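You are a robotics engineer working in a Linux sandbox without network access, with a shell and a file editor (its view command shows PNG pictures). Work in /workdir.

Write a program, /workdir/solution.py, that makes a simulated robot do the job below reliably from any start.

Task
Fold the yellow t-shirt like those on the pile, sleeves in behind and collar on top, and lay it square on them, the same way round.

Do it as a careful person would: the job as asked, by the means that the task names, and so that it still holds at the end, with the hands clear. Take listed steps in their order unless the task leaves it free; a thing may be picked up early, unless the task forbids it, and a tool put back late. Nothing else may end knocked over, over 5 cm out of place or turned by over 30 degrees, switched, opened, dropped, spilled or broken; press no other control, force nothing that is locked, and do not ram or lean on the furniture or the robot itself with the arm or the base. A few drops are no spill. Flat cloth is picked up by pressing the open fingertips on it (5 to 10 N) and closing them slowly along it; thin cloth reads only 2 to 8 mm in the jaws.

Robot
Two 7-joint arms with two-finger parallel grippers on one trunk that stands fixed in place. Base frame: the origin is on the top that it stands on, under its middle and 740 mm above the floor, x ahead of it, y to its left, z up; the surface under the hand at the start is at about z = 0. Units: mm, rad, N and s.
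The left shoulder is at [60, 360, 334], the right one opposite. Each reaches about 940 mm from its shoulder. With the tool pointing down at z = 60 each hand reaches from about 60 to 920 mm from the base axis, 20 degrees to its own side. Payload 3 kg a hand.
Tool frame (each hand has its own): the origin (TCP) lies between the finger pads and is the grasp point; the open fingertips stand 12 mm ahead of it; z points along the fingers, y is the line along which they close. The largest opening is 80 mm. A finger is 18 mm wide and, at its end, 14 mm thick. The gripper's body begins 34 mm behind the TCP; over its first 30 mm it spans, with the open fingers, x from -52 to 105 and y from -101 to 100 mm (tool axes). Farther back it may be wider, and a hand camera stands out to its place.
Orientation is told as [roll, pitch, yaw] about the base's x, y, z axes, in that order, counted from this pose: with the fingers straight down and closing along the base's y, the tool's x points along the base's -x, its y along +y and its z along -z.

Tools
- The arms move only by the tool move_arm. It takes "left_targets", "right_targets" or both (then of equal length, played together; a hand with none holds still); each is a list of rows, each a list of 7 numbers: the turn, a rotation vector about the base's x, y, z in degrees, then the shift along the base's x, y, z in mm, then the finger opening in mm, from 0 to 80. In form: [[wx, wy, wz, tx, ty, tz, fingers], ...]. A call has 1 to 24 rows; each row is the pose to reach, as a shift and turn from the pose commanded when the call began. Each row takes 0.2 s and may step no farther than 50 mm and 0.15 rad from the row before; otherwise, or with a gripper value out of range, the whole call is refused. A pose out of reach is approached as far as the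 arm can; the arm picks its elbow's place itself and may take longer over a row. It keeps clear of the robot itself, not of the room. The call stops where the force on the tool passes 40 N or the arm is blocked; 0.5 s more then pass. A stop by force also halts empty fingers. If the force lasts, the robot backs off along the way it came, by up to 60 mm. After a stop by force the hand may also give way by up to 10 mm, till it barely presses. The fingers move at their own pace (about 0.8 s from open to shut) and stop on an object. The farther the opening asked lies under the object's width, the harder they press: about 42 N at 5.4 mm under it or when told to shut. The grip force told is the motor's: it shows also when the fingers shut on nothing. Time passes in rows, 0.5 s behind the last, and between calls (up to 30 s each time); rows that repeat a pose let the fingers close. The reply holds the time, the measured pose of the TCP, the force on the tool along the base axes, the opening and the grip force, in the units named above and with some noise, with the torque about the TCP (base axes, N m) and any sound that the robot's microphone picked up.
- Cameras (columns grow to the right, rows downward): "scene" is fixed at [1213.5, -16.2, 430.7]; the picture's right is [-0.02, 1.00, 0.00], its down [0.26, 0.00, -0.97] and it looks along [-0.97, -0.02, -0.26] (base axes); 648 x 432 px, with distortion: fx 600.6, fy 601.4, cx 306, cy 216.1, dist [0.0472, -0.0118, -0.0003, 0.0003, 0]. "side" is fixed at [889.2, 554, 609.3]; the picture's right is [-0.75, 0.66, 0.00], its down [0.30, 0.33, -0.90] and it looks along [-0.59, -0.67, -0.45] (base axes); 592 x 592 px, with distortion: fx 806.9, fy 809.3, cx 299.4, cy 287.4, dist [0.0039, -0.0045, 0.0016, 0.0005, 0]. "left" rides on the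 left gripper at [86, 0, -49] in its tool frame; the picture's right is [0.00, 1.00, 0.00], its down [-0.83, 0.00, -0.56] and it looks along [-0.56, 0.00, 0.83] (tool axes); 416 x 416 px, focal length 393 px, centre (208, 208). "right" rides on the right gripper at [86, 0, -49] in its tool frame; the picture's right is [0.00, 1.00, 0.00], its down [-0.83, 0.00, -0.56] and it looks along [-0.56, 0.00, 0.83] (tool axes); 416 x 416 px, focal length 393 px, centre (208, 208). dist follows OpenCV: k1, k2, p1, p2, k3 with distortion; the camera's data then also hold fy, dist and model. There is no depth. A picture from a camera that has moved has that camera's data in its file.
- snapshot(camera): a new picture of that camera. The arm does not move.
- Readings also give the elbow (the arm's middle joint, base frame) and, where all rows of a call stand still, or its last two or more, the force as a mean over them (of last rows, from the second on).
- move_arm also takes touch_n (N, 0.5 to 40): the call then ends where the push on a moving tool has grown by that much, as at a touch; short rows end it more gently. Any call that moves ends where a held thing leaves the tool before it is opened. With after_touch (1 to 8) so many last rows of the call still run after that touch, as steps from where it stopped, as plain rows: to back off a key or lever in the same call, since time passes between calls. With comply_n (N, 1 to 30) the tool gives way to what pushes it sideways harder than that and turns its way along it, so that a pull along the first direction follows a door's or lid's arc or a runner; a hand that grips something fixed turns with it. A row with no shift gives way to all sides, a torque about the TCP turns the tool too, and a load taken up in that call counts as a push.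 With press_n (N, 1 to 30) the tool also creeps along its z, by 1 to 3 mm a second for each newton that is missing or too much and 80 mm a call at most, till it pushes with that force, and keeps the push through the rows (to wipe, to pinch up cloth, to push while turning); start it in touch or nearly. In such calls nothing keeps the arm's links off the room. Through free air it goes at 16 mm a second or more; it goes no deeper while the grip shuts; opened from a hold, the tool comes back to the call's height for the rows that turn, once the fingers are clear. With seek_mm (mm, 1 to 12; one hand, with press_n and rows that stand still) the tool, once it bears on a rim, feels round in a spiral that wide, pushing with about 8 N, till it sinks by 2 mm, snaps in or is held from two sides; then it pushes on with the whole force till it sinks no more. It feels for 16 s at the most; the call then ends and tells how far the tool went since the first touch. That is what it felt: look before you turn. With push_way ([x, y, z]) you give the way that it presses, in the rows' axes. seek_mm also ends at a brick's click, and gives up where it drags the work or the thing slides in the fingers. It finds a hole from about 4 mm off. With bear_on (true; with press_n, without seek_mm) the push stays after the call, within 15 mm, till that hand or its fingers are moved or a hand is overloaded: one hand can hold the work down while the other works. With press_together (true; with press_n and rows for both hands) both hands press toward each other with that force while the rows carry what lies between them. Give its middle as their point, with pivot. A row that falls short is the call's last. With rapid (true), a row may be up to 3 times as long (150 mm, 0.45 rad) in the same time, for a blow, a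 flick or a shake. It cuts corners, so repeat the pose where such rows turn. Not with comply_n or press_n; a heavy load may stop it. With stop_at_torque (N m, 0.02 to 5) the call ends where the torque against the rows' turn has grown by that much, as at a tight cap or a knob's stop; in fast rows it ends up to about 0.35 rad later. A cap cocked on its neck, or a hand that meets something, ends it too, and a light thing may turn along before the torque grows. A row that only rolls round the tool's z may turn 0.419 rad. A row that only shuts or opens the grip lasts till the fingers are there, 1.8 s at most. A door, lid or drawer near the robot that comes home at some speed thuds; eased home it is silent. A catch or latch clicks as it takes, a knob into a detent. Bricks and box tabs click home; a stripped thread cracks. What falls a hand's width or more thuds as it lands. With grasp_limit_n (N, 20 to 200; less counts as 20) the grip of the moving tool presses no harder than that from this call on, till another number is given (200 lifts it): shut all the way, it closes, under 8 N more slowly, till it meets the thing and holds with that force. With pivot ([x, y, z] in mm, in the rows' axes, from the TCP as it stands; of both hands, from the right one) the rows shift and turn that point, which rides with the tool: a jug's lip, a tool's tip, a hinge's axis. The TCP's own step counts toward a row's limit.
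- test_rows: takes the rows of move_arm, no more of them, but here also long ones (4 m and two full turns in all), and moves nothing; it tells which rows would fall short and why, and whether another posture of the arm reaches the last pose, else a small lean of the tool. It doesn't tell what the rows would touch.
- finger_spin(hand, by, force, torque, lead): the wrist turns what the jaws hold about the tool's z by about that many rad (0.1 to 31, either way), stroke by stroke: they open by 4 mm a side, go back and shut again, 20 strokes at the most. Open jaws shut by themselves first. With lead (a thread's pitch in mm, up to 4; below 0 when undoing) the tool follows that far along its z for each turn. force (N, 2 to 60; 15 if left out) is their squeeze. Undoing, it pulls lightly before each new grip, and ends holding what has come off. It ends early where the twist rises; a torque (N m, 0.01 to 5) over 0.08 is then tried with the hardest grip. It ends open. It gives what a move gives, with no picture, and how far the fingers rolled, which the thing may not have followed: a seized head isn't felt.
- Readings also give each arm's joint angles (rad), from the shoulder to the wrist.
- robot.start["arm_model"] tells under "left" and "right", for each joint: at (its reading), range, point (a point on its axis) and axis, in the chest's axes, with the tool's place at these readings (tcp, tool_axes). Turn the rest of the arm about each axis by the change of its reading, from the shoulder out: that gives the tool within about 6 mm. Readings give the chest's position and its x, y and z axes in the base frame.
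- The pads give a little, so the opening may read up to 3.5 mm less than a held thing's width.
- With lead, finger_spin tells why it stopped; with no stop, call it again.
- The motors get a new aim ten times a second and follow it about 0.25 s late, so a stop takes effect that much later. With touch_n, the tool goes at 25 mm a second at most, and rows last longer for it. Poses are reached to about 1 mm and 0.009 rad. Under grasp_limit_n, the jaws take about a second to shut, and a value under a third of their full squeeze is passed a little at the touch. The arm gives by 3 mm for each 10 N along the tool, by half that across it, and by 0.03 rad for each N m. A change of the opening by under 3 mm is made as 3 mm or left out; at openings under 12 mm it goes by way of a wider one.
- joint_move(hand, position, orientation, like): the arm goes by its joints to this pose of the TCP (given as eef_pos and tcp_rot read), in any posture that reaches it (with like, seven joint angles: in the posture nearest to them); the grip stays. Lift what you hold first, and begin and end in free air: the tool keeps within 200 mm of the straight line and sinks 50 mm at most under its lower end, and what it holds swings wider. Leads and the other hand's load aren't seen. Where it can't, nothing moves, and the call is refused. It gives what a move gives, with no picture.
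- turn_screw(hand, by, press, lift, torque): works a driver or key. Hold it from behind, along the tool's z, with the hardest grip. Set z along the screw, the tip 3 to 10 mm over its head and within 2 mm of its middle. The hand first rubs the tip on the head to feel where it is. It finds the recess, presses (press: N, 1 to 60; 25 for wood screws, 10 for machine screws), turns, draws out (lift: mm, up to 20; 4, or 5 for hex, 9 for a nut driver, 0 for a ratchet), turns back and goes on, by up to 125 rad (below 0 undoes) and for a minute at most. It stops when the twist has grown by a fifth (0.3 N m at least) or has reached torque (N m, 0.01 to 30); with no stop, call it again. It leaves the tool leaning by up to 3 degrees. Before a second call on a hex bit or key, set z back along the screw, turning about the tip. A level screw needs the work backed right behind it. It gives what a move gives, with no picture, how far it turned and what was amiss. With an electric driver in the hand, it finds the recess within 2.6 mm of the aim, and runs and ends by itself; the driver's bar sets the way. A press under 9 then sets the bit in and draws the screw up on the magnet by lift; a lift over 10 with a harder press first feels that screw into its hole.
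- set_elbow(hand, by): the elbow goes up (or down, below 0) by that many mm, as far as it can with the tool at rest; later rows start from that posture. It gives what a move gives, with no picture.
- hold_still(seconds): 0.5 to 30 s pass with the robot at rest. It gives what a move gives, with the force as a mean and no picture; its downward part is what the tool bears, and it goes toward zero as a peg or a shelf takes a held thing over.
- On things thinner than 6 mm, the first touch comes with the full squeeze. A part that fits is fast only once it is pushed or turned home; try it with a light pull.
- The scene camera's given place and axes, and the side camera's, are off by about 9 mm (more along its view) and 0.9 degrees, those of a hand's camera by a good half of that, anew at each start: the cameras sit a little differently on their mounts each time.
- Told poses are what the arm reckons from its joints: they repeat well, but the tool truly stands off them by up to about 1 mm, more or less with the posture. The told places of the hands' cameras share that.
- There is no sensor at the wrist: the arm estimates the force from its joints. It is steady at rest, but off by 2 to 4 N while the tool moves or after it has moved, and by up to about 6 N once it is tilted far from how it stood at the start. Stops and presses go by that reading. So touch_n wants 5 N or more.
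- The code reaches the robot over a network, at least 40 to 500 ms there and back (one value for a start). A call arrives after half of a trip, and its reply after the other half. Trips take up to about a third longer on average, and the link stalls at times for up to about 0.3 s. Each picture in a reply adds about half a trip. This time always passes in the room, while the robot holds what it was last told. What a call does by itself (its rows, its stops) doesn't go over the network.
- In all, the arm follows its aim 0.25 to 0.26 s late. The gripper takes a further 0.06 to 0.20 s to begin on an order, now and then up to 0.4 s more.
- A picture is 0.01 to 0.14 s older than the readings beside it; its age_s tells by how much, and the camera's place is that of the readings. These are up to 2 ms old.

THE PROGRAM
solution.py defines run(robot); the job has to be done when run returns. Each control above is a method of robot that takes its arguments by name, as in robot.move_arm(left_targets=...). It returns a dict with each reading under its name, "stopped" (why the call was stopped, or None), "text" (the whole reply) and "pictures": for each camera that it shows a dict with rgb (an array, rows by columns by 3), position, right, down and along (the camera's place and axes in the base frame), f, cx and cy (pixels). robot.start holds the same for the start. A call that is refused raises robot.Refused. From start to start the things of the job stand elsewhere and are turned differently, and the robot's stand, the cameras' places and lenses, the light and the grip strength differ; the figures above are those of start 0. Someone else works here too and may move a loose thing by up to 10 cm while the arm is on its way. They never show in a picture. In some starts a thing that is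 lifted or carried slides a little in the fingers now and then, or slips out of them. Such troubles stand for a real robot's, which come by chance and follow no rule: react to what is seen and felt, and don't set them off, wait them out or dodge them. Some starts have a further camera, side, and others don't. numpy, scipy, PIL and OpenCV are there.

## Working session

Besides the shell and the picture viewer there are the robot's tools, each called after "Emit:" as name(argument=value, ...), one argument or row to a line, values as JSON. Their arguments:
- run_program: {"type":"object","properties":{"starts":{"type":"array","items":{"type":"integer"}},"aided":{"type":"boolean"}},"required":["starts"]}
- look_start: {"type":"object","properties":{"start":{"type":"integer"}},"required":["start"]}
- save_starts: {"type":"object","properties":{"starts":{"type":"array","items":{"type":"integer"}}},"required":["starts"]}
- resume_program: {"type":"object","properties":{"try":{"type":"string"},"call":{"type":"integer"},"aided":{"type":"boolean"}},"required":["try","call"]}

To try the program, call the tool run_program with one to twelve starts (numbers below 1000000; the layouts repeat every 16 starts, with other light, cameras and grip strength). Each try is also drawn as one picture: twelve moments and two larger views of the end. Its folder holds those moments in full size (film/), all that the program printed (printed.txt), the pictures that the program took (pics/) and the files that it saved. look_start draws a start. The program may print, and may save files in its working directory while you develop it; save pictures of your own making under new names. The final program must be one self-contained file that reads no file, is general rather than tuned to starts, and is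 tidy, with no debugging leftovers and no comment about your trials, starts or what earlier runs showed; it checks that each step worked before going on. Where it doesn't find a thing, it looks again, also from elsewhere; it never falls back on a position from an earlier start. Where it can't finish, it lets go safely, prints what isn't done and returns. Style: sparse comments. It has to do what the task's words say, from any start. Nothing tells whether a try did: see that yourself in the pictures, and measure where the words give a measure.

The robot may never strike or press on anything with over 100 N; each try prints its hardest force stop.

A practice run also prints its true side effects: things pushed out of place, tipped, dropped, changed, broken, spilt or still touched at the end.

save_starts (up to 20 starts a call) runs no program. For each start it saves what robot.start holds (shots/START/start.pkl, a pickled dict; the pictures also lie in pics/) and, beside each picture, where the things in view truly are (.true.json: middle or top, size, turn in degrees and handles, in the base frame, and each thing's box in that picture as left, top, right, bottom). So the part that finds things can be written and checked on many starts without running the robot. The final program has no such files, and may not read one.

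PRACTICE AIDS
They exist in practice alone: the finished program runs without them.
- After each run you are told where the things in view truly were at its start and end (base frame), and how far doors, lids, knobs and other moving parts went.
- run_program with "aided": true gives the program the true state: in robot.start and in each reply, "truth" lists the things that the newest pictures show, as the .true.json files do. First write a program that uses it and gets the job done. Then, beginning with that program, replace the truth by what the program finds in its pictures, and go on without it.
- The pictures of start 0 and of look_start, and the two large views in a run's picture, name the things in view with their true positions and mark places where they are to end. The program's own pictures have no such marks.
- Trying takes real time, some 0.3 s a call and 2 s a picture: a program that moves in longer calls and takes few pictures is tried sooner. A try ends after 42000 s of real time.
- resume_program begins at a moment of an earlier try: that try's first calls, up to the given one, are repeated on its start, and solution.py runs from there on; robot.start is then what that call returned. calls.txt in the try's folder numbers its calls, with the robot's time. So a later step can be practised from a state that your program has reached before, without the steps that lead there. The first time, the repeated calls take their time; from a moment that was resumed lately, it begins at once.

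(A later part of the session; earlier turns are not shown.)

```bash
cd /workdir && cat src/c_driver.py src/e_moves.py
```

```text
# Moving the robot

class Driver:
    def __init__(self, robot):
        self.robot = robot
        self.reading = robot.start
        self.planner = Planner(robot.start)
        self.grip = {hand: float(np.clip(robot.start[hand + "_opening"], 0, OPEN)) for hand in HANDS}
        self.rest = self.joints()
        for hand, side in zip(HANDS, (1, -1)):
            goal = Goal(np.array([400.0, 430.0 * side, 340.0]), upright(0), OPEN, LOOSE)
            self.rest = self.planner.posture({hand: goal}, self.rest)[0]

    def joints(self):
        return {hand: np.array(self.reading[hand + "_joint angles"], float) for hand in HANDS}

    def opening(self, hand):
        return self.reading[hand + "_opening"]

    def now(self, hand):
        rot = Rotation.from_euler("xyz", self.reading[hand + "_tcp_rot"]).as_matrix() @ DOWNWARD
        return Goal(np.array(self.reading[hand + "_eef_pos"]) + TIP * rot[:, 2], rot, self.grip[hand], LOOSE)

    def reached(self, hand, joints, grip):
        tip, rot, _ = self.planner.arms[hand].pose(joints[hand][None])
        return Goal(tip[0], rot[0], grip, LOOSE)

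    def move(self, rows, press=None):
        """Plays the rows and tells whether they ran to their end. A press keeps the height it finds."""
        hands = list(rows[0])
        if press:
            drop = {hand: UP * (self.now(hand).tip - rows[0][hand].tip)[2] for hand in hands}
            rows = [{hand: row[hand]._replace(tip=row[hand].tip + drop[hand]) for hand in hands} for row in rows]
        postures = self.planner.follow(rows, self.joints())[0]
        path = [{hand: self.now(hand) for hand in hands}]
        for row, joints in zip(rows, postures):
            path += between(path[-1], {hand: self.reached(hand, joints, row[hand].grip) for hand in hands})
        for i in range(1, len(path), 24):
            targets = {}
            for hand in hands:
                origin = self.now(hand)
                if press:
                    origin.tip[2] = path[i - 1][hand].tip[2]
                targets[hand + "_targets"] = [relative(origin, row[hand]) for row in path[i:i + 24]]
                self.grip[hand] = targets[hand + "_targets"][-1][6]
            self.reading = self.robot.move_arm(**targets, **({"press_n": press} if press else {}))
            last = path[i:i + 24][-1]
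            miss = max(np.linalg.norm((self.now(hand).tip - last[hand].tip)[:2 if press else 3]) for hand in hands)
            if self.reading["stopped"] or miss > 20:
                return False
        return True

    def nearest(self, rows):
        """The number of the row at which the hands stand."""
        now = {hand: self.now(hand) for hand in rows[0]}
        return int(np.argmin([sum(np.linalg.norm(goal.tip[:2] - now[hand].tip[:2]) + abs(goal.tip[2] - now[hand].tip[2])
                                  + 20 * np.linalg.norm(goal.rot - now[hand].rot) + abs(goal.grip - self.opening(hand))
                                  for hand, goal in row.items()) for row in rows]))

    def settle(self, row, press):
        for _ in range(6):
            before = [self.now(hand).tip[2] for hand in row]
            if not self.move([row] * 3, press):
                return False
            if max(z - self.now(hand).tip[2] for z, hand in zip(before, row)) < 0.8:
                return True
        return False

    def rub(self, rows, press):
        """Comes down on the first row and plays the rest pressing. After a jam it presses anew and goes on."""
        if self.move([*rise(rows[0])[-2::-1], rows[0]]):
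            for _ in range(3):
                if self.settle(rows[0], press) and self.move(rows[1:], press):
                    return True
                rows = rows[min(self.nearest(rows), len(rows) - 2):]
        return False

    def lift(self, hands):
        """Straight up from wherever the hands are, and apart if both were at work."""
        for _ in range(2):
            low = {hand: self.now(hand) for hand in hands if self.now(hand).tip[2] < HOVER - 20}
            risen = not low or self.move(rise(low))
            if len(hands) == 2 or not risen:
                self.move(parting({hand: self.now(hand) for hand in HANDS}))
            if risen:
                return
        raise Trouble("an arm is blocked")

    def set_grips(self, grips):
        if any(abs(self.opening(hand) - grip) > 2 for hand, grip in grips.items()):
            self.reading = self.robot.move_arm(
                **{hand + "_targets": [[0.0] * 6 + [float(grip)]] for hand, grip in grips.items()})
        self.grip.update(grips)

    def fly(self, hand, joints):
        if np.abs(self.joints()[hand] - joints[hand]).max() < 0.1 and joints is self.rest:
            return True
        goal = self.reached(hand, joints, OPEN)
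        try:
            self.reading = self.robot.joint_move(
                hand=hand, position=(goal.tip - TIP * goal.rot[:, 2]).tolist(), like=joints[hand].tolist(),
                orientation=Rotation.from_matrix(goal.rot @ DOWNWARD).as_euler("xyz").tolist())
        except self.robot.Refused:
            return False
        return not self.reading["stopped"]

    def park(self, hands=HANDS):
        waiting = [hand for hand in hands if not self.fly(hand, self.rest)]
        if not all(self.fly(hand, self.rest) for hand in waiting):
            raise Trouble("an arm finds no way back")

    def go_to(self, joints, hands):
        """Brings the hands to a posture in free air. Two hands close in by rows; one that is not needed is parked."""
        self.park([hand for hand in HANDS if hand not in hands])
        rows = []
        if len(hands) == 2:
            hands = sorted(hands, key=lambda hand: abs(self.now(hand).tip[1]))
            above = {hand: self.reached(hand, joints, OPEN) for hand in HANDS}
            *postures, joints = joints, *self.planner.follow(parting(above), joints)[0]
            rows = [{hand: self.reached(hand, posture, self.grip[hand]) for hand in HANDS} for posture in postures]
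        for order in (hands, hands, hands[::-1]):
            if all(self.fly(hand, joints) for hand in order):
                return not rows or self.move(rows[::-1])
            self.park()
        raise Trouble("an arm finds no way to its place")


def relative(origin, goal):
    shift = goal.tip - origin.tip - TIP * (goal.rot[:, 2] - origin.rot[:, 2])
    turn = Rotation.from_matrix(goal.rot @ origin.rot.T).as_rotvec(degrees=True)
    return [*turn.tolist(), *shift.tolist(), float(goal.grip)]


def between(row, goal):
    """Rows from one row to the next, none longer than the robot takes."""
    turns = {hand: Rotation.from_matrix(goal[hand].rot @ row[hand].rot.T).as_rotvec() for hand in goal}
    count = max(max(np.linalg.norm(goal[hand].tip - row[hand].tip) / 46, np.linalg.norm(turns[hand]) / 0.142)
                for hand in goal)
    return [{hand: goal[hand]._replace(tip=row[hand].tip + (goal[hand].tip - row[hand].tip) * t,
                                       rot=Rotation.from_rotvec(turns[hand] * t).as_matrix() @ row[hand].rot)
             for hand in goal} for t in steps(int(count) + 1)]


# The moves, as rows of goals

# edge: a point on the cloth's edge; normal: the bearing out of it; side: where the camera stands out
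Hold = namedtuple("Hold", "edge normal side apart")
# depth: the inner finger's distance from the edge; roll, curl: the lean as the fingers start and go on closing
Nip = namedtuple("Nip", "width depth roll curl start press least")
Transfer = namedtuple("Transfer", "nip pinch carry lay release")
SIDE_NIP = Nip(32, 23, 3, 0, 6, 7, 1.0)
END_NIP = Nip(38, 26, 3, 3, 9, 8, 1.0)
PACKET_NIP = Nip(62, 46, 7, 8, 16, 8, 6.0)
# folds creep inward as they are laid: the first more than the second, at the shoulder more than at the hem
CREASES = (101.0, 97.0)
CREASE_SLANT = 1.3
HALF_CREASE = 7.0
END_HOLD = 72.0
TOUCH_DOWN = -82.0
LAY_SLACK = 14.0
# after opening: distance swept on, change of height, part of the lean that is left, part of the opening
SWEEP_OFF = ((6, 0, 0.7, 0.6), (14, -2, 0.35, 1), (22, -4, 0, 1), (34, -4, 0, 1), (46, -4, 0, 1), (58, -4, 0, 1),
             (66, 10, 0, 1))
STROKE_OFF = ((7, 2, 16, 22), (15, 3, 10, 38), (24, 3, 5, 38), (38, 2, 5, 38), (52, 2, 5, 38), (66, 2, 5, 38),
              (80, 2, 5, 38), (92, 6, 5, 38), (96, 20, 5, 38))


def stance(hold, tip, lean, grip, give):
    rot = leaned(upright(hold.normal - 90 * hold.side), hold.normal, lean)
    return Goal(tip, leaned(rot, hold.normal + 90 * hold.side, hold.apart), grip, give)


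def gripped(hold, nip, part=1.0):
    """Where the fingertips' middle is as they close; the inner finger stays in its place."""
    return hold.edge - heading(hold.normal) * (nip.depth - nip.width / 2 * (1 - part) - 2.5 * part)


def pinch_rows(holds, nip):
    return [{hand: stance(hold, gripped(hold, nip, t) + UP * nip.start, nip.roll + nip.curl * t * t,
                          nip.width * (1 - t), EXACT) for hand, hold in holds.items()}
            for t in (0, *steps(int((nip.width - 2) / 4.5)), 1)]


def fold(holds, nip, crease, height, leans, count):
    """Lays the held edge over the line through crease's origin along its u axis."""
    carry, release = [{} for _ in range(count)], [{} for _ in SWEEP_OFF]
    for hand, hold in holds.items():
        u, v = crease.local(gripped(hold, nip))
        swing = -2 * wrapped(hold.normal - crease.yaw - 90 * np.sign(v))
        for row, t in zip(carry, steps(count)):
            tip = crease.at(u, v * np.cos(np.pi * t), 3 + 0.82 * abs(v) * np.sin(np.pi * t) + (height - 3) * t)
            now = hold._replace(normal=hold.normal + swing * t)
            row[hand] = stance(now, tip, (nip.roll + nip.curl) * (1 - t) - leans[hand] * t, 0, LOOSE)
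        for row, (along, lift, lean, grip) in zip(release, SWEEP_OFF):
            lift *= (height - 11) / 7 if lift < 0 else 1
            row[hand] = stance(now, tip - heading(now.normal) * along + UP * lift, -leans[hand] * lean, 30 * grip, SWEEP)
    return Transfer(nip, pinch_rows(holds, nip), carry, [], release)


def hold_at(cloth, u, v, normal, side, apart=0):
    return Hold(cloth.frame.at(*cloth.edge(u, v, normal)), cloth.frame.yaw + normal, side, apart)


def deeper(nip, misses):
    return nip._replace(width=nip.width + 4 * misses, depth=nip.depth + 3 * misses)


def side_folds(shirt, sign, order, misses=0):
    """The ways to fold the side with that sign of v, held by its hem corner and its cuff."""
    crease = Frame(shirt.frame.at(0, sign * CREASES[order]), shirt.frame.yaw + sign * CREASE_SLANT)
    for (hem, cuff), sides in itertools.product((HANDS, HANDS[::-1]), itertools.product((1, -1), repeat=2)):
        holds = {hem: hold_at(shirt, -172, sign * 150, sign * 90, sides[0]),
                 cuff: hold_at(shirt, 78, sign * 225, sign * 121.7, sides[1])}
        yield fold(holds, deeper(SIDE_NIP, misses), crease, 18, {hem: 10, cuff: 20}, 12)


def end_holds(cloth, u):
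    """Both hands side by side on the collar end, their cameras turned away from each other."""
    left = 1 if cloth.frame.axes[1, 1] > 0 else -1
    return {hand: hold_at(cloth, u, side * END_HOLD, 0, side, 6) for hand, side in zip(HANDS, (left, -left))}


def half_folds(strip, misses=0):
    crease = Frame(strip.frame.at(HALF_CREASE), strip.frame.yaw + 90)
    yield fold(end_holds(strip, 184), deeper(END_NIP, misses), crease, 25, dict.fromkeys(HANDS, 20), 20)


def carries(cloth, pile, misses=0):
    """Hangs the packet by its collar end, sets its fold down on the pile and lays the rest forward."""
    packet, half = cloth.frame, cloth.outline[:, 0].max()
    nip, holds = deeper(PACKET_NIP, misses), end_holds(cloth, half - 8)
    hang = half + np.mean([packet.local(hold.edge)[0] for hold in holds.values()]) - nip.depth

    def pair(frame, z, lean, grip=0.0, give=LOOSE):
        return {hand: stance(hold._replace(normal=frame.yaw), frame.at(0, hold.side * END_HOLD, z), lean, grip, give)
                for hand, hold in holds.items()}

    def bow(t, straight):
        return straight * t + (1 - straight) * np.array([np.sin(t * np.pi / 2), 1 - np.cos(t * np.pi / 2)])

    top, start = PILE_TOP + hang + 28, packet.moved(hang - half)
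    carry = []
    for t in steps(12):
        up, back = bow(t - np.sin(2 * np.pi * t) / 12, 0.7)
        carry.append(pair(start.moved(-0.9 * hang * back), 8 + (top - 8) * up, (nip.roll + nip.curl) * (1 - t) + 25 * t))
    start, over = start.moved(-0.9 * hang), Frame(pile.at(TOUCH_DOWN), packet.yaw + wrapped(pile.yaw - packet.yaw))
    carry += [pair(start.toward(over, t - np.sin(2 * np.pi * t) / 8), top, 25 + 5 * t) for t in (*steps(22), 1, 1)]
    lay = [pair(over, top - 14, 30), pair(over, top - 28, 30)]
    for t in steps(13):
        ahead, down = bow(t, 0.5)
        end = over.moved((hang - LAY_SLACK) * ahead)
        lay.append(pair(end, PILE_TOP + hang + (18 - hang) * down, 30 - 10 * t))
    release = [pair(end.moved(along), PILE_TOP + 18 + lift, lean, grip, SWEEP if along < 20 else FADING)
               for along, lift, lean, grip in STROKE_OFF]
    yield Transfer(nip, pinch_rows(holds, nip), carry, lay, release)


def key_rows(transfer):
    return [transfer.pinch[0], transfer.pinch[-1], *transfer.carry[1::2], *transfer.lay[::2], *transfer.release[::3],
            *rise(transfer.release[-1])[1::2]]


def slides(arms, start, goal, spots, z):
    """The ways to slide the cloth from start to goal under open fingers that press on these spots."""
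    count = int(max(abs(goal.yaw - start.yaw) / 7, np.linalg.norm(goal.origin - start.origin) / 18)) + 1
    frames, middle = [start.toward(goal, t) for t in (0, *steps(count))], start.toward(goal, 0.5)
    for hands in itertools.permutations(HANDS, len(spots)):
        for rolls in itertools.product((-45, 20, -110), repeat=len(spots)):
            yaws = [bearing(middle.at(*spot) - arms[hand].shoulder) - arms[hand].mirror * roll - middle.yaw
                    for hand, spot, roll in zip(hands, spots, rolls)]
            yield [{hand: Goal(frame.at(*spot, z), upright(frame.yaw + yaw), OPEN, LEVEL)
                    for hand, spot, yaw in zip(hands, spots, yaws)} for frame in frames]


def slide_keys(rows):
    return [*rows[::3], rows[-1], *rise(rows[-1])[1::2]]
```

```bash
cd /workdir && cat src/f_job.py
```

```text
# The job

SURVEY = (("left", (440, 400), 720), ("left", (430, 0), 620), ("right", (440, -400), 720), ("right", (430, 0), 620))
TRIES = 4


class Job:
    def __init__(self, robot):
        self.robot = robot
        self.driver = Driver(robot)
        self.planner = self.driver.planner
        self.errors = {hand: np.zeros(6) for hand in HANDS}
        self.views = []

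    def picture(self, hand):
        return View(self.robot.snapshot(camera=hand)["pictures"][hand], self.driver.opening(hand), self.errors[hand])

    def look(self, target, height, hand=None, rolls=(-45, -100, 20, -150)):
        """A picture from straight above the target."""
        hand = hand or HANDS[int(target[1] < 0)]
        arm, found = self.planner.arms[hand], []
        for roll in rolls:
            yaw = bearing(np.subtract(target[:2], arm.shoulder[:2])) - arm.mirror * roll
            rot = leaned(upright(yaw), yaw, CAMERA_TILT)
            tip = np.array([*target[:2], height]) - rot @ (CAMERA_PLACE - UP * TIP)
            found.append(self.planner.posture({hand: Goal(tip, rot, OPEN, (15.0, 3.0, 3.0, 10.0))}, self.driver.rest))
            if found[-1][1] < 2:
                break
        self.driver.go_to(min(found, key=lambda item: item[1])[0], [hand])
        self.driver.set_grips({hand: OPEN})
        self.views.append(self.picture(hand))
        return self.views[-1]

    def search(self, colour, views=None):
        views = views or [self.look(target, height, hand) for hand, target, height in SURVEY]
        seen = max((view.points(opened(getattr(view, colour), 9), 10, 2) for view in views), key=len)
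        return np.median(seen, axis=0) if len(seen) > 100 else None

    def find(self, colour, near, height, z):
        """A view that shows the whole of a thing, and the points of its edge."""
        for attempt in range(6):
            near = self.search(colour) if near is None else near
            if near is None:
                continue
            view = self.look(near, min(height + 40 * attempt, 700), rolls=np.roll((-45, -100, 20, -150), -attempt))
            pixels, whole = view.rim(getattr(view, colour))
            points = view.ground(pixels, z)
            if whole:
                return view, points
            near = (points.min(0) + points.max(0)) / 2 if len(points) > 60 and attempt != 2 else None
        raise Trouble(f"the {colour} shirt is not to be seen")

    def find_folded(self, colour, near, z):
        view, points = self.find(colour, near, 410 + z, z)
        return folded_shirt(view, colour, points, z)

    def find_pile(self, near):
        self.planner.pile = Box(self.find_folded("blue", near, PILE_TOP - 8).frame, PILE_HALF, PILE_TOP)
        return self.planner.pile.frame

    def get_bearings(self):
        """Finds the shirt, the pile and the table's edges, and calibrates the hand cameras on the shirt."""
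        self.driver.park()
        survey = [self.look(target, height, hand) for hand, target, height in SURVEY]
        near = self.search("yellow", survey)
        for _ in range(TRIES):
            shirt = match((), self.find("yellow", near, 600, 2)[1], range(0, 360, 10))[0].frame
            near = shirt.at(15)
            for hand in HANDS:
                views = [self.look(near, height, hand, rolls) for height, rolls in (
                    (600, (-140, -160)), (540, (-45, -70)), (600, (50, 25)))]
                self.errors[hand][:], misfit = calibrate(views, shirt)
                if misfit > 3:
                    self.errors[hand][:] = 0
                    break
            else:
                break
        else:
            raise Trouble("the yellow shirt does not lie spread out")
        pile = self.find_pile(self.search("blue", survey))
        top, floor = (np.vstack([view.points(getattr(view, kind), 0, 8) for view in self.views])
                      for kind in ("table", "floor"))
        floor = floor[(np.linalg.norm(pile.local(floor), axis=1) > 170) & (np.linalg.norm(floor, axis=1) > 100)]
        self.planner.table = find_table(top, floor, near)
        return shirt

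    def locate(self, guess, *choices):
        """The shirt near the guess, and which choice of folded sides it fits."""
        points = self.find("yellow", guess.at(10), 580, 4)[1]
        (shirt, stray), folded = min(((match(folded, points, (guess.yaw, guess.yaw + 25, guess.yaw - 25)), folded)
                                      for folded in choices), key=lambda item: item[0][1])
        if stray > 30:
            raise Trouble("the shirt has rucked up")
        return shirt, folded

    def in_place(self, hands, colour, polygon, z):
        """Whether what the hands see of a thing still lies within its outline."""
        views = [self.picture(hand) for hand in hands]
        points = np.vstack([view.points(opened(getattr(view, colour), 7), z, 4) for view in views])
        outside = outline_distance(polygon, points)
        return (outside < 150).sum() < 50 or (outside[outside < 150] > 15).mean() < 0.03

    def best_way(self, ways, keys=key_rows, limit=70.0):
        """Cost, way and the posture to begin it from, for the way that the arms manage best."""
        best = np.inf, None, None
        for way in ways:
            cost, above = self.planner.rehearse(keys(way), self.driver.rest, min(limit, best[0]))
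            if cost < best[0]:
                best = cost, way, above
            if cost < 1:
                break
        return best

    def room(self, cloth, frame):
        """How much room the cloth would have to spare there."""
        points = frame.world(cloth.outline[::10])
        bases = [np.linalg.norm(points - arm.shoulder[:2], axis=1) - 150 for arm in self.planner.arms.values()]
        return np.min([-self.planner.table.distance(points) - 20, self.planner.pile.distance(points) - 20,
                       np.linalg.norm(points, axis=1) - 90, *bases])

    def station(self, cloth, places, tasks, spots, z, good):
        """The cheapest of the places from which the tasks can be done, with the slide that leads there."""
        here, limit, best = cloth.frame, 60.0, None
        least = min(self.room(cloth, here), 0) - 2
        for effort, place in sorted(places, key=lambda item: item[0]):
            if effort >= limit - good:
                break
            if min(self.room(cloth, here.toward(place, t)) for t in steps(12)) < least:
                continue
            cost, slide = 0.0, (0.0, None, None)
            for ways in tasks(cloth._replace(frame=place)):
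                if cost < np.inf:
                    cost = max(cost, self.best_way(ways, limit=limit - effort)[0])
            if cost < np.inf and place is not here:
                ways = slides(self.planner.arms, here, place, spots(here.local(place.origin)), z)
                slide = self.best_way(ways, slide_keys, limit - effort)
            if max(cost, slide[0]) + effort < limit:
                limit, best = max(cost, slide[0]) + effort, (place, *slide[1:])
        if best is None:
            raise Trouble("the arms find no place to work on the shirt")
        return best

    def slide(self, cloth, rows, above, z):
        driver, hands = self.driver, list(rows[0])
        if driver.go_to(above, hands):
            driver.set_grips(dict.fromkeys(hands, OPEN))
            if self.in_place(hands, "yellow", cloth.border(10), z):
                driver.rub([*rows, rows[-1]], 7)
        driver.lift(hands)

    def holding(self, least):
        return all(self.driver.opening(hand) > least for hand in HANDS)

    def carry(self, way):
        """Pinches the cloth, moves it and lets go. Where that fails it is put back."""
        driver, nip, pile = self.driver, way.nip, self.planner.pile
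        if driver.rub(way.pinch, nip.press) and self.holding(nip.least):
            held = driver.move(way.carry) and self.holding(1.0)
            if held and (not way.lay or self.in_place(HANDS, "blue", pile.frame.world(CORNERS * pile.half), pile.top)):
                driver.move(way.lay + way.release)
                return True
            driver.move([*way.carry[driver.nearest(way.carry)::-1], way.pinch[-1]])
        if driver.now("left").tip[2] < 50:
            driver.move(way.pinch[::-2] + way.pinch[:1])
        return False

    def perform(self, cloth, ways, z):
        driver, (_, way, above) = self.driver, self.best_way(ways)
        done = False
        if way and driver.go_to(above, HANDS):
            driver.set_grips(dict.fromkeys(HANDS, way.nip.width))
            done = self.in_place(HANDS, "yellow", cloth.border(10), z) and self.carry(way)
        self.let_go()
        return done

    def bring(self, shirt, folded, tasks, spots, z, turns, turn_effort):
        """Slides the shirt until the tasks can be done where it lies."""
        for attempt in range(3):
            here = shirt.frame
            places = [(0.0, here)]
            for x, y, turn in itertools.product(range(-150, 151, 30), range(-150, 151, 50), turns):
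                effort = 3 + 2 * attempt + np.hypot(x, y) / 35 + abs(turn) * turn_effort
                places.append((effort, Frame(here.origin + (x, y, 0), here.yaw + turn)))
            place, rows, above = self.station(shirt, places, tasks, spots, z, 2)
            if rows is None:
                break
            self.slide(shirt, rows, above, z)
            shirt = self.locate(place, folded)[0]
        return shirt

    def fold_sides(self, guess):
        def leading(way):
            return sorted(((120, 125), (120, -125), (-150, 100), (-150, -100)), key=lambda spot: -way @ spot)[:2]

        def tasks(shirt):
            return [side_folds(shirt, sign, order) for order, sign in enumerate((1, -1))]

        shirt, folded = self.locate(guess, ())
        for order, sign in enumerate((1, -1)):
            for misses in range(TRIES):
                if not folded:
                    shirt = self.bring(shirt, folded, tasks, leading, 6, (0, 12, -12, 25, -25), 0.12)
                self.perform(shirt, side_folds(shirt, sign, order, misses), 4)
                shirt, folded = self.locate(shirt.frame, folded, (*folded, sign))
                if sign in folded:
                    break
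            else:
                raise Trouble("the sides are not folded in")
        return shirt

    def fold_in_half(self, strip):
        for misses in range(TRIES):
            strip = self.bring(strip, (1, -1), lambda strip: [half_folds(strip)], lambda way: ((140, 0), (-150, 0)),
                               9, range(-75, 76, 15), 0.04)
            self.perform(strip, half_folds(strip, misses), 6)
            points = self.find("yellow", strip.frame.at(-50), 500, 10)[1]
            if np.ptp(strip.frame.local(points)[:, 0]) < 250:
                return middle_of(points)
            strip = self.locate(strip.frame, (1, -1))[0]
        raise Trouble("the shirt is not folded in half")

    def lay_on_pile(self, near):
        misses = 0
        for attempt in range(2 + TRIES):
            pile = self.find_pile(self.planner.pile.frame.origin)
            packet = self.find_folded("yellow", near, 10)
            here = packet.frame
            places = [(abs(wrapped(here.yaw - pile.yaw)) / 15, here)]
            for x, y, turn in itertools.product((340, 400, 460), (-140, -70, 0, 70, 140), (0, 20, -20, 40, -40)):
                effort = 3 + 2 * attempt + abs(turn) / 15 + np.linalg.norm(pile.local((x, y))) / 200
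                places.append((effort, Frame((x, y), here.yaw + wrapped(pile.yaw + turn - here.yaw))))
            place, rows, above = self.station(packet, places, lambda packet: [carries(packet, pile)],
                                              lambda way: ((0, 0),), 16, 4)
            near = place.origin
            if rows:
                self.slide(packet, rows, above, 10)
            elif self.perform(packet, carries(packet, pile, min(misses, 3)), 10):
                return
            else:
                misses += 1
        raise Trouble("the shirt is not on the pile")

    def square_up(self):
        pile = self.planner.pile
        for attempt in range(3):
            packet = self.find_folded("yellow", pile.frame.origin, pile.top + 8)
            here, corners = packet.frame, CORNERS * packet.outline.max(0)
            if attempt == 2 or np.abs(pile.frame.local(here.world(corners)) - corners).max() < 8:
                break
            goal = Frame(pile.frame.origin, here.yaw + wrapped(pile.frame.yaw - here.yaw))
            _, rows, above = self.best_way(slides(self.planner.arms, here, goal, ((0, 0),), pile.top + 16), slide_keys)
            if rows:
                self.slide(packet, rows, above, pile.top + 8)

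    def let_go(self):
        self.driver.set_grips({hand: max(self.driver.grip[hand], 30) for hand in HANDS})
        self.driver.lift(HANDS)

    def withdraw(self):
        if min(self.driver.now(hand).tip[2] for hand in HANDS) < HOVER - 20:
            self.let_go()
        self.driver.park()


def run(robot):
    job = Job(robot)
    try:
        try:
            job.lay_on_pile(job.fold_in_half(job.fold_sides(job.get_bearings())))
            job.square_up()
        finally:
            job.withdraw()
    except (Trouble, robot.Refused) as trouble:
        print("Not finished:", trouble)
```

```bash
cd /workdir && cat src/d_vision.py; cat dev/hook.py
```

```text
# Seeing

# half the flat shirt, from its middle: u toward the collar, v across
SIDE = [(-200, 150), (34, 150), (17, 188), (98, 238), (108, 230), (162, 127)]
NECK = [(190, 58), (201, 50), (189, 28), (185, 0)]
CAMERA_PLACE = np.array([86.0, 0.0, -49.0])
CAMERA_TILT = 34.3
CAMERA_DOUBT = np.array([0.009, 0.009, 0.009, 4.0, 4.0, 7.0])
PILE_TOP = 41.0
PILE_HALF = np.array([100.0, 90.0])
CORNERS = np.array([(1, 1), (1, -1), (-1, -1), (-1, 1)])


def shirt_outline(folded=(), hem=90.0, shoulder=90.0):
    """The shirt's outline; on the folded sides, given by their sign of v, it runs from hem to shoulder."""
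    halves = [np.array(([(-200, hem), (213.5 - 0.4 * shoulder, shoulder)] if sign in folded else SIDE) + NECK)
              * (1.0, sign) for sign in (1, -1)]
    return np.vstack([halves[0], halves[1][-2::-1]])


OUTLINE = shirt_outline()


def outline_distance(polygon, points):
    """Signed distance of points from a polygon, negative inside."""
    edge = np.roll(polygon, -1, axis=0) - polygon
    offset = points[:, None] - polygon
    part = np.clip((offset * edge).sum(-1) / ((edge ** 2).sum(-1) + 1e-9), 0, 1)
    distance = np.linalg.norm(offset - part[..., None] * edge, axis=-1).min(1)
    crossed = (offset[..., 1] < 0) != (offset[..., 1] < edge[:, 1])
    crossed &= (offset[..., 0] * edge[:, 1] - offset[..., 1] * edge[:, 0]) * edge[:, 1] < 0
    return np.where(crossed.sum(1) % 2, -distance, distance)


def opened(mask, size):
    return cv2.morphologyEx(mask.astype(np.uint8), cv2.MORPH_OPEN, np.ones((size, size), np.uint8))


class View:
    """A hand camera's picture, sorted by its colours as they stand against the table's."""

    def __init__(self, picture, opening, error):
        self.picture, self.error = picture, error
        rgb = cv2.GaussianBlur(picture["rgb"].astype(np.float32), (0, 0), 0.9) + 4
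        red, blue = np.log(rgb[..., 0] / rgb[..., 1]) + 0.3, np.log(rgb[..., 2] / rgb[..., 1]) + 0.05
        table = (np.abs(red) < 0.2) & (np.abs(blue) < 0.17)
        if table.mean() > 0.03:
            red, blue = red - np.median(red[table]), blue - np.median(blue[table])
        row, column = np.indices(red.shape)
        free = (row < 0.77 * len(row)) | (np.abs(column - picture["cx"]) < 2.4 * opening - 70)
        self.inner = cv2.erode(free.astype(np.uint8), np.ones((5, 5), np.uint8), borderValue=0)
        self.table = opened(free & (np.abs(red) < 0.12) & (np.abs(blue) < 0.12), 7)
        self.floor = opened(free & (red > 0.8), 7)
        self.yellow = opened(free & (red > 0.15) & (red < 0.75) & (blue < -0.28), 3)
        self.yellow[cv2.dilate(self.floor, np.ones((9, 9), np.uint8)) > 0] = 0
        self.green = opened(free & ((red < -0.65) & (blue < 0.08) | (red < -0.14) & (blue < -0.25)), 3)
        self.blue = opened(free & (blue > 0.19) & (red < 0.15), 3)

    def ground(self, pixels, z, error=None):
        picture, error = self.picture, self.error if error is None else error
        axes = np.array([picture["right"], picture["down"], picture["along"]], float)
        rays = np.c_[(pixels + 0.5 - (picture["cx"], picture["cy"])) / picture["f"], np.ones(len(pixels))]
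        rays = rays @ Rotation.from_rotvec(error[:3]).as_matrix() @ axes
        origin = np.array(picture["position"], float) + error[3:] @ axes
        return (origin + rays * (z - origin[2]) / np.minimum(rays[:, 2:], -0.05))[:, :2]

    def points(self, mask, z, step=1):
        return self.ground(np.argwhere(mask[::step, ::step])[:, ::-1] * step, z)

    def rim(self, mask):
        """Edge pixels of the largest patch, and whether all of the patch is in sight."""
        contours = cv2.findContours(mask, cv2.RETR_EXTERNAL, cv2.CHAIN_APPROX_NONE)[0]
        largest = max(contours, key=cv2.contourArea, default=None)
        if largest is None or cv2.contourArea(largest) < 600:
            return np.zeros((0, 2)), False
        pixels = largest[:, 0]
        real = self.inner[pixels[:, 1], pixels[:, 0]] > 0
        return pixels[real].astype(float), real.mean() > 0.99


def fit_outline(folded, points, guess):
    """The shirt that is folded on those sides and fits the points best, and the points' distances from it."""
    def faults(x, points):
        return outline_distance(shirt_outline(folded, *np.clip(x[3:], 60, 112)), Frame(x, x[2]).local(points))

    fit = least_squares(faults, [*guess.origin[:2], guess.yaw, 88, 88], args=(points[::len(points) // 200 + 1],),
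                        loss="soft_l1", f_scale=2.0, max_nfev=40)
    frame = Frame(fit.x, wrapped(fit.x[2]))
    return Cloth(frame, frame.local(points)), np.abs(faults(fit.x, points))


def middle_of(polygon):
    moments = cv2.moments(polygon.astype(np.float32))
    return np.array([moments["m10"], moments["m01"]]) / moments["m00"]


def match(folded, points, yaws):
    """Where the shirt lies, turned about as one of the yaws, and how far its edge strays at the worst."""
    shape = shirt_outline(folded)
    guesses = [Frame(middle_of(points) - Frame((0, 0), yaw).world(middle_of(shape)), yaw) for yaw in yaws]
    guesses.sort(key=lambda frame: np.abs(outline_distance(shape, frame.local(points[::8]))).mean())
    shirt, strays = min((fit_outline(folded, points, guess) for guess in guesses[:3]), key=lambda fit: fit[1].mean())
    return shirt, strays.max()


def calibrate(views, shirt):
    """The error in a camera's mounting that makes its views of the flat shirt agree."""
    rims = [view.rim(view.yellow)[0][::7] for view in views]

    def faults(x):
        points = np.vstack([view.ground(rim, 2, x[3:] * CAMERA_DOUBT) for view, rim in zip(views, rims)])
        return np.r_[outline_distance(OUTLINE, Frame(x, x[2]).local(points)) / 2, x[3:]]

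    fit = least_squares(faults, [*shirt.origin[:2], shirt.yaw] + [0] * 6, loss="soft_l1", max_nfev=40)
    return fit.x[3:] * CAMERA_DOUBT, np.percentile(np.abs(fit.fun), 80) * 2


def boxed(points, yaw):
    """The frame of the smallest box round the points, with the side that points most nearly along yaw as u."""
    centre, _, angle = cv2.minAreaRect(points.astype(np.float32))
    return Frame(centre, wrapped(yaw + (angle - yaw + 45) % 90 - 45))


def hull_of(points):
    return cv2.convexHull(points.astype(np.float32))[:, 0].astype(float)


def folded_shirt(view, colour, points, z):
    """A folded shirt in the frame of its box, u toward its collar: its print lies toward the other end."""
    hull = hull_of(points)
    mark = view.points(view.green if colour == "blue" else 1 - view.yellow, z, 2)
    mark = mark[outline_distance(hull, mark) < (0 if colour == "blue" else -15)]
    if len(mark) < 8:
        raise Trouble(f"the front of the {colour} shirt does not show")
    frame = boxed(hull, bearing(middle_of(hull) - mark.mean(0)))
    return Cloth(frame, frame.local(points))


def find_table(top, floor, seed):
    """The box round the seed that takes in the most of the top and no floor."""
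    boxes = []
    for yaw in np.arange(0, 90, 1.5):
        frame = Frame(seed, yaw)
        sides, reach = np.c_[frame.local(floor), -frame.local(floor)], np.full(4, 100.0)
        for step in np.tile(10 * np.eye(4), (90, 1)):
            if (sides < reach + step).all(1).sum() < 3:
                reach += step
        half = (reach[:2] + reach[2:]) / 2
        boxes.append(Box(Frame(frame.world(half - reach[2:]), yaw), half, 0.0))
    return max(boxes, key=lambda box: (box.distance(top) < 0).sum())


# ---- development hook ----
import os, re, time, pickle, traceback, inspect
_log = open("log.txt", "a"); np.set_printoptions(suppress=True, linewidth=200)
def log(*a): print(*a, file=_log, flush=True)
STARTNO = int((re.search(r"start(\d+)", os.getcwd()) or [0, 0])[1])
def _where():
    return "/".join(f.function for f in inspect.stack()[::-1] if f.function in (
        "get_bearings", "fold_sides", "fold_in_half", "lay_on_pile", "square_up", "bring", "slide", "perform", "settle", "go_to", "lift", "withdraw", "find_pile", "smooth", "mend"))
class Spy:
    def __init__(s, robot): s.r = robot; s.start = robot.start; s.Refused = robot.Refused; s.n = 0; s.truth = None
    def __getattr__(s, name):
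        def call(**kw):
            t = time.time()
            try: l = getattr(s.r, name)(**kw)
            except s.Refused as e:
                log("REFUSED", name, _where(), str(e)[:300]); raise
            s.n += 1
            if name == "snapshot":
                s.truth = l.get("truth"); return l
            hands = [h for h in HANDS if h + "_targets" in kw or kw.get("hand") == h]
            extra = [x for x in l["text"].split("\n") if not re.match(r"(left_|right_|chest|time|stopped|stops so far)", x)]
            rows = len(kw.get(hands[0] + "_targets", [])) if hands else 0
            if name != "joint_move" or l["stopped"]:
                log(f"#{s.n} {name} {rows} {kw.get('press_n', '')} {_where()} t={l['time']:.1f} ({time.time()-t:.0f}s)", "STOP " + str(l["stopped"]) if l["stopped"] else "", *extra)
                for h in hands:
                    log("      ", h[0], l[h + "_eef_pos"], np.round(np.degrees(l[h + "_tcp_rot"])), "F", l.get(h + "_mean force", l[h + "_wrist_force"]), "op", l[h + "_opening"], "q", np.round(l[h + "_joint angles"], 2))
            return l
        return call
def _wrap(cls, name, after):
    old = getattr(cls, name)
    def new(self, *a, **k):
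        t = time.process_time(); r = old(self, *a, **k); after(self, a, r, time.process_time() - t); return r
    setattr(cls, name, new)
_seen = []
def _found(job, a, r, dt):
    view, points = r
    tr = job.robot.truth
    _seen.append(dict(where=_where(), colour=a[0], z=a[3], picture=dict(view.picture), error=view.error.copy(), points=points, truth=tr, call=job.robot.n,
                      pile=job.planner.pile and (job.planner.pile.frame.origin, job.planner.pile.frame.yaw)))
    pickle.dump(_seen, open("seen.pkl", "wb"))
    log("FOUND", len(_seen) - 1, a[0], _where(), "call", job.robot.n)
_wrap(Job, "find", _found)
_wrap(Job, "station", lambda j, a, r, dt: log("STATION", np.round(a[0].frame.origin[:2]), round(a[0].frame.yaw), "->", np.round(r[0].origin[:2]), round(r[0].yaw), f"{dt:.0f}s"))
_wrap(Job, "in_place", lambda j, a, r, dt: r or log("NOT IN PLACE", a[1], _where()))
_wrap(Job, "perform", lambda j, a, r, dt: log("PERFORMED", r))
_wrap(Job, "best_way", lambda j, a, r, dt: inspect.stack()[2].function == "perform" and log("COST", round(r[0], 1)))
_wrap(Driver, "move", lambda d, a, r, dt: r or log("MOVE FAILED", _where()))
_wrap(Job, "find_folded", lambda j, a, r, dt: a[0] == "yellow" and log("PACKET", np.round(r.frame.origin[:2]), round(r.frame.yaw, 1), np.round(2 * r.outline.max(0)), "rel pile", np.round(j.planner.pile.frame.local(r.frame.origin)), round(wrapped(r.frame.yaw - j.planner.pile.frame.yaw), 1)))
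_match = match
def match(folded, points, yaws):
    r = _match(folded, points, yaws); o = r[0].outline
    e = lambda s: [int((s * o[np.abs(o[:, 0] - u) < 5, 1]).max(initial=0)) for u in (-180, -80, 20, 100, 150)]
    if r[1] < 50: log("MATCH", folded, np.round(r[0].frame.origin[:2]), round(r[0].frame.yaw, 1), "stray", round(r[1], 1), *[e(s) for s in folded])
    return r
_run = run
def run(robot):
    try: _run(Spy(robot))
    except Exception as e:
        log(traceback.format_exc()); print("EXC", repr(e)[:200])
```

```bash
cd /workdir && cat dev/fin.py dev/sv.py dev/p4.py; ls runs | tail -15; ls runs/016_start1; python3 dev/fin.py 016 300
```

```text
# usage: fin.py RUN [H]: last view of the packet on the pile, in the pile's frame, with the pile's box
import sys; A=sys.argv; sys.argv=['x']; __name__='x'
exec(open('/workdir/dev/sv.py').read())
H=int(A[2]) if len(A)>2 else 400; ims=[]
for f in sorted(glob.glob(f'/workdir/runs/{A[1]}_start*/seen.pkl'),key=lambda f:int(f.split('start')[1].split('/')[0])):
    S=[e for e in pickle.load(open(f,'rb')) if 'square' in e['where']]
    if not S: continue
    for e in ([S[0],S[-1]] if len(A)>3 else S[-1:]):
        im,F=ortho(e,e['pile'][0],e['pile'][1],140,280/H); im=cv2.resize(im,(H,H)); k=H/280
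        cv2.rectangle(im,(int(H/2-90*k),int(H/2-100*k)),(int(H/2+90*k),int(H/2+100*k)),(255,0,255),1)
        cv2.putText(im,f.split('/')[-2],(3,14),0,.5,(255,0,255),1); ims.append(im)
n=1900//H//2*2
ims+=[ims[0]*0]*(-len(ims)%n)
cv2.imwrite('/workdir/view/a.png',np.vstack([np.hstack(ims[i:i+n]) for i in range(0,len(ims),n)]))
# usage: sv.py RUN starts [filter] : ortho montage of what the program saw
import pickle,sys,glob
exec("".join(open(f).read() for f in sorted(glob.glob('/workdir/src/[a-e]*.py'))))
def ortho(e,c,yaw,half,s):
    p=e['picture']; err=e['error']
    ax=np.array([p['right'],p['down'],p['along']]); R=Rotation.from_rotvec(err[:3]).as_matrix()@ax; o=np.array(p['position'])+err[3:]@ax
    g=np.arange(half,-half,-s); U,V=np.meshgrid(g,g,indexing='ij'); F=Frame(c,yaw)
    P=np.dstack([F.world(np.dstack([U,V])),np.full(U.shape,e['z'])]); d=(P-o)@R.T
    uv=(d[...,:2]/d[...,2:]*p['f']+(p['cx'],p['cy'])-0.5).astype(np.float32)
    return cv2.remap(p['rgb'],uv[...,0],uv[...,1],cv2.INTER_CUBIC)[...,::-1].copy(),F
if __name__=="__main__":
    run=sys.argv[1]; rows=[]; H=int(sys.argv[4]) if len(sys.argv)>4 else 300
    for st in sys.argv[2].split(','):
        S=pickle.load(open(f'/workdir/runs/{run}_start{st}/seen.pkl','rb'))
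        S=[(i,e) for i,e in enumerate(S) if e['colour']=='yellow' and 'get_b' not in e['where'] and (len(sys.argv)<4 or any(k in e['where'] for k in sys.argv[3].split(',')))]
        S=S[-(1900//H):] if len(sys.argv)>5 else S[:1900//H]
        ims=[]
        for i,e in S:
            b=cv2.minAreaRect(e['points'].astype(np.float32)); half=max(b[1])/2+25
            im,F=ortho(e,b[0],b[2],half,2*half/H); im=cv2.resize(im,(H,H))
            cv2.putText(im,f"{st}:{i} {e['where'][-14:]} {b[1][0]:.0f}x{b[1][1]:.0f}",(3,14),0,.42,(255,0,255),1); ims.append(im)
        if ims: rows.append(np.hstack(ims))
    W=max(r.shape[1] for r in rows)
    cv2.imwrite('/workdir/view/a.png',np.vstack([np.pad(r,((0,0),(0,W-r.shape[1]),(0,0))) for r in rows]))
exec(open('/workdir/dev/off.py').read())
from multiprocessing import Pool
def dense(p,n=40): return np.vstack([a+(b-a)*np.arange(0,1,2/np.linalg.norm(b-a))[:,None] for a,b in zip(p,np.roll(p,-1,0))])
PACK=dense(np.array([(95,88),(95,-88),(-95,-88),(-95,88.)]))
def f(n):
    d,F,P=load(n); j=Job(d.robot); j.planner.table,j.planner.pile=d.planner.table,d.planner.pile
    out=[f"{n}: ({F.origin[0]:.0f},{F.origin[1]:.0f}) {F.yaw:.0f}"]; t=[time.process_time()]
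    st=j.station
    def station(cloth,places,tasks,spots,z,good):
        r=st(cloth,places,tasks,spots,z,good); pl=r[0]; here=cloth.frame
        out.append(f"[{'stay' if r[1] is None else (*np.round((pl.origin-here.origin)[:2]).astype(int).tolist(),round(pl.yaw-here.yaw),''.join(h[0] for h in r[1][0]))} {time.process_time()-t[0]:.0f}s]"); t[0]=time.process_time()
        j.goal=pl
        return r
    def perform(cloth,ways,z):
        c,way,above=j.best_way(ways); j.n+=1
        row={h:d.reached(h,above,80) for h in HANDS}
        c2=j.planner.follow(parting(row),above)[1]
        q=j.planner.follow(rise(way.pinch[0])[-2::-1]+key_rows(way),above)[0][-1]
        c3=j.planner.follow(parting({h:d.reached(h,q,80) for h in HANDS}),q)[1]
        out.append(f"c{c:.1f}(j{j.planner.jamming(way.pinch[0],way.pinch[-1]):.0f} p{c2:.0f},{c3:.0f})"); return True
    j.n=0; j.station=station; j.slide=lambda *a:None; j.perform=perform
    j.locate=lambda g,*ch:(Cloth(g,dense(shirt_outline(ch[-1]))),ch[-1])
    try:
        S=j.fold_sides(F); out.append('|')
        j.find=lambda *a:(None,Frame(j.goal.at(-100),j.goal.yaw).world(PACK))
        j.fold_in_half(S); out.append('|')
        j.goal=Frame(j.goal.at(-100),j.goal.yaw+180)
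        j.find_pile=lambda near:P; j.find_folded=lambda *a:Cloth(j.goal,PACK)
        j.lay_on_pile(None)
        out.append(f"end {np.round(j.goal.origin[:2])} {wrapped(j.goal.yaw):.0f}")
    except Trouble as e: out.append(str(e))
    print(*out,flush=True)
if __name__=="__main__":
  with Pool(2) as p: p.map(f,[int(a) for a in sys.argv[1:]] or range(16),1)
015_start6
015_start70
015_start86
016_start0
016_start1
016_start10
016_start11
016_start12
016_start13
016_start15
016_start2
016_start3
016_start5
016_start6
016_start8
calls.txt
film
film.png
log.txt
pics
printed.txt
seen.pkl
solution.py
```

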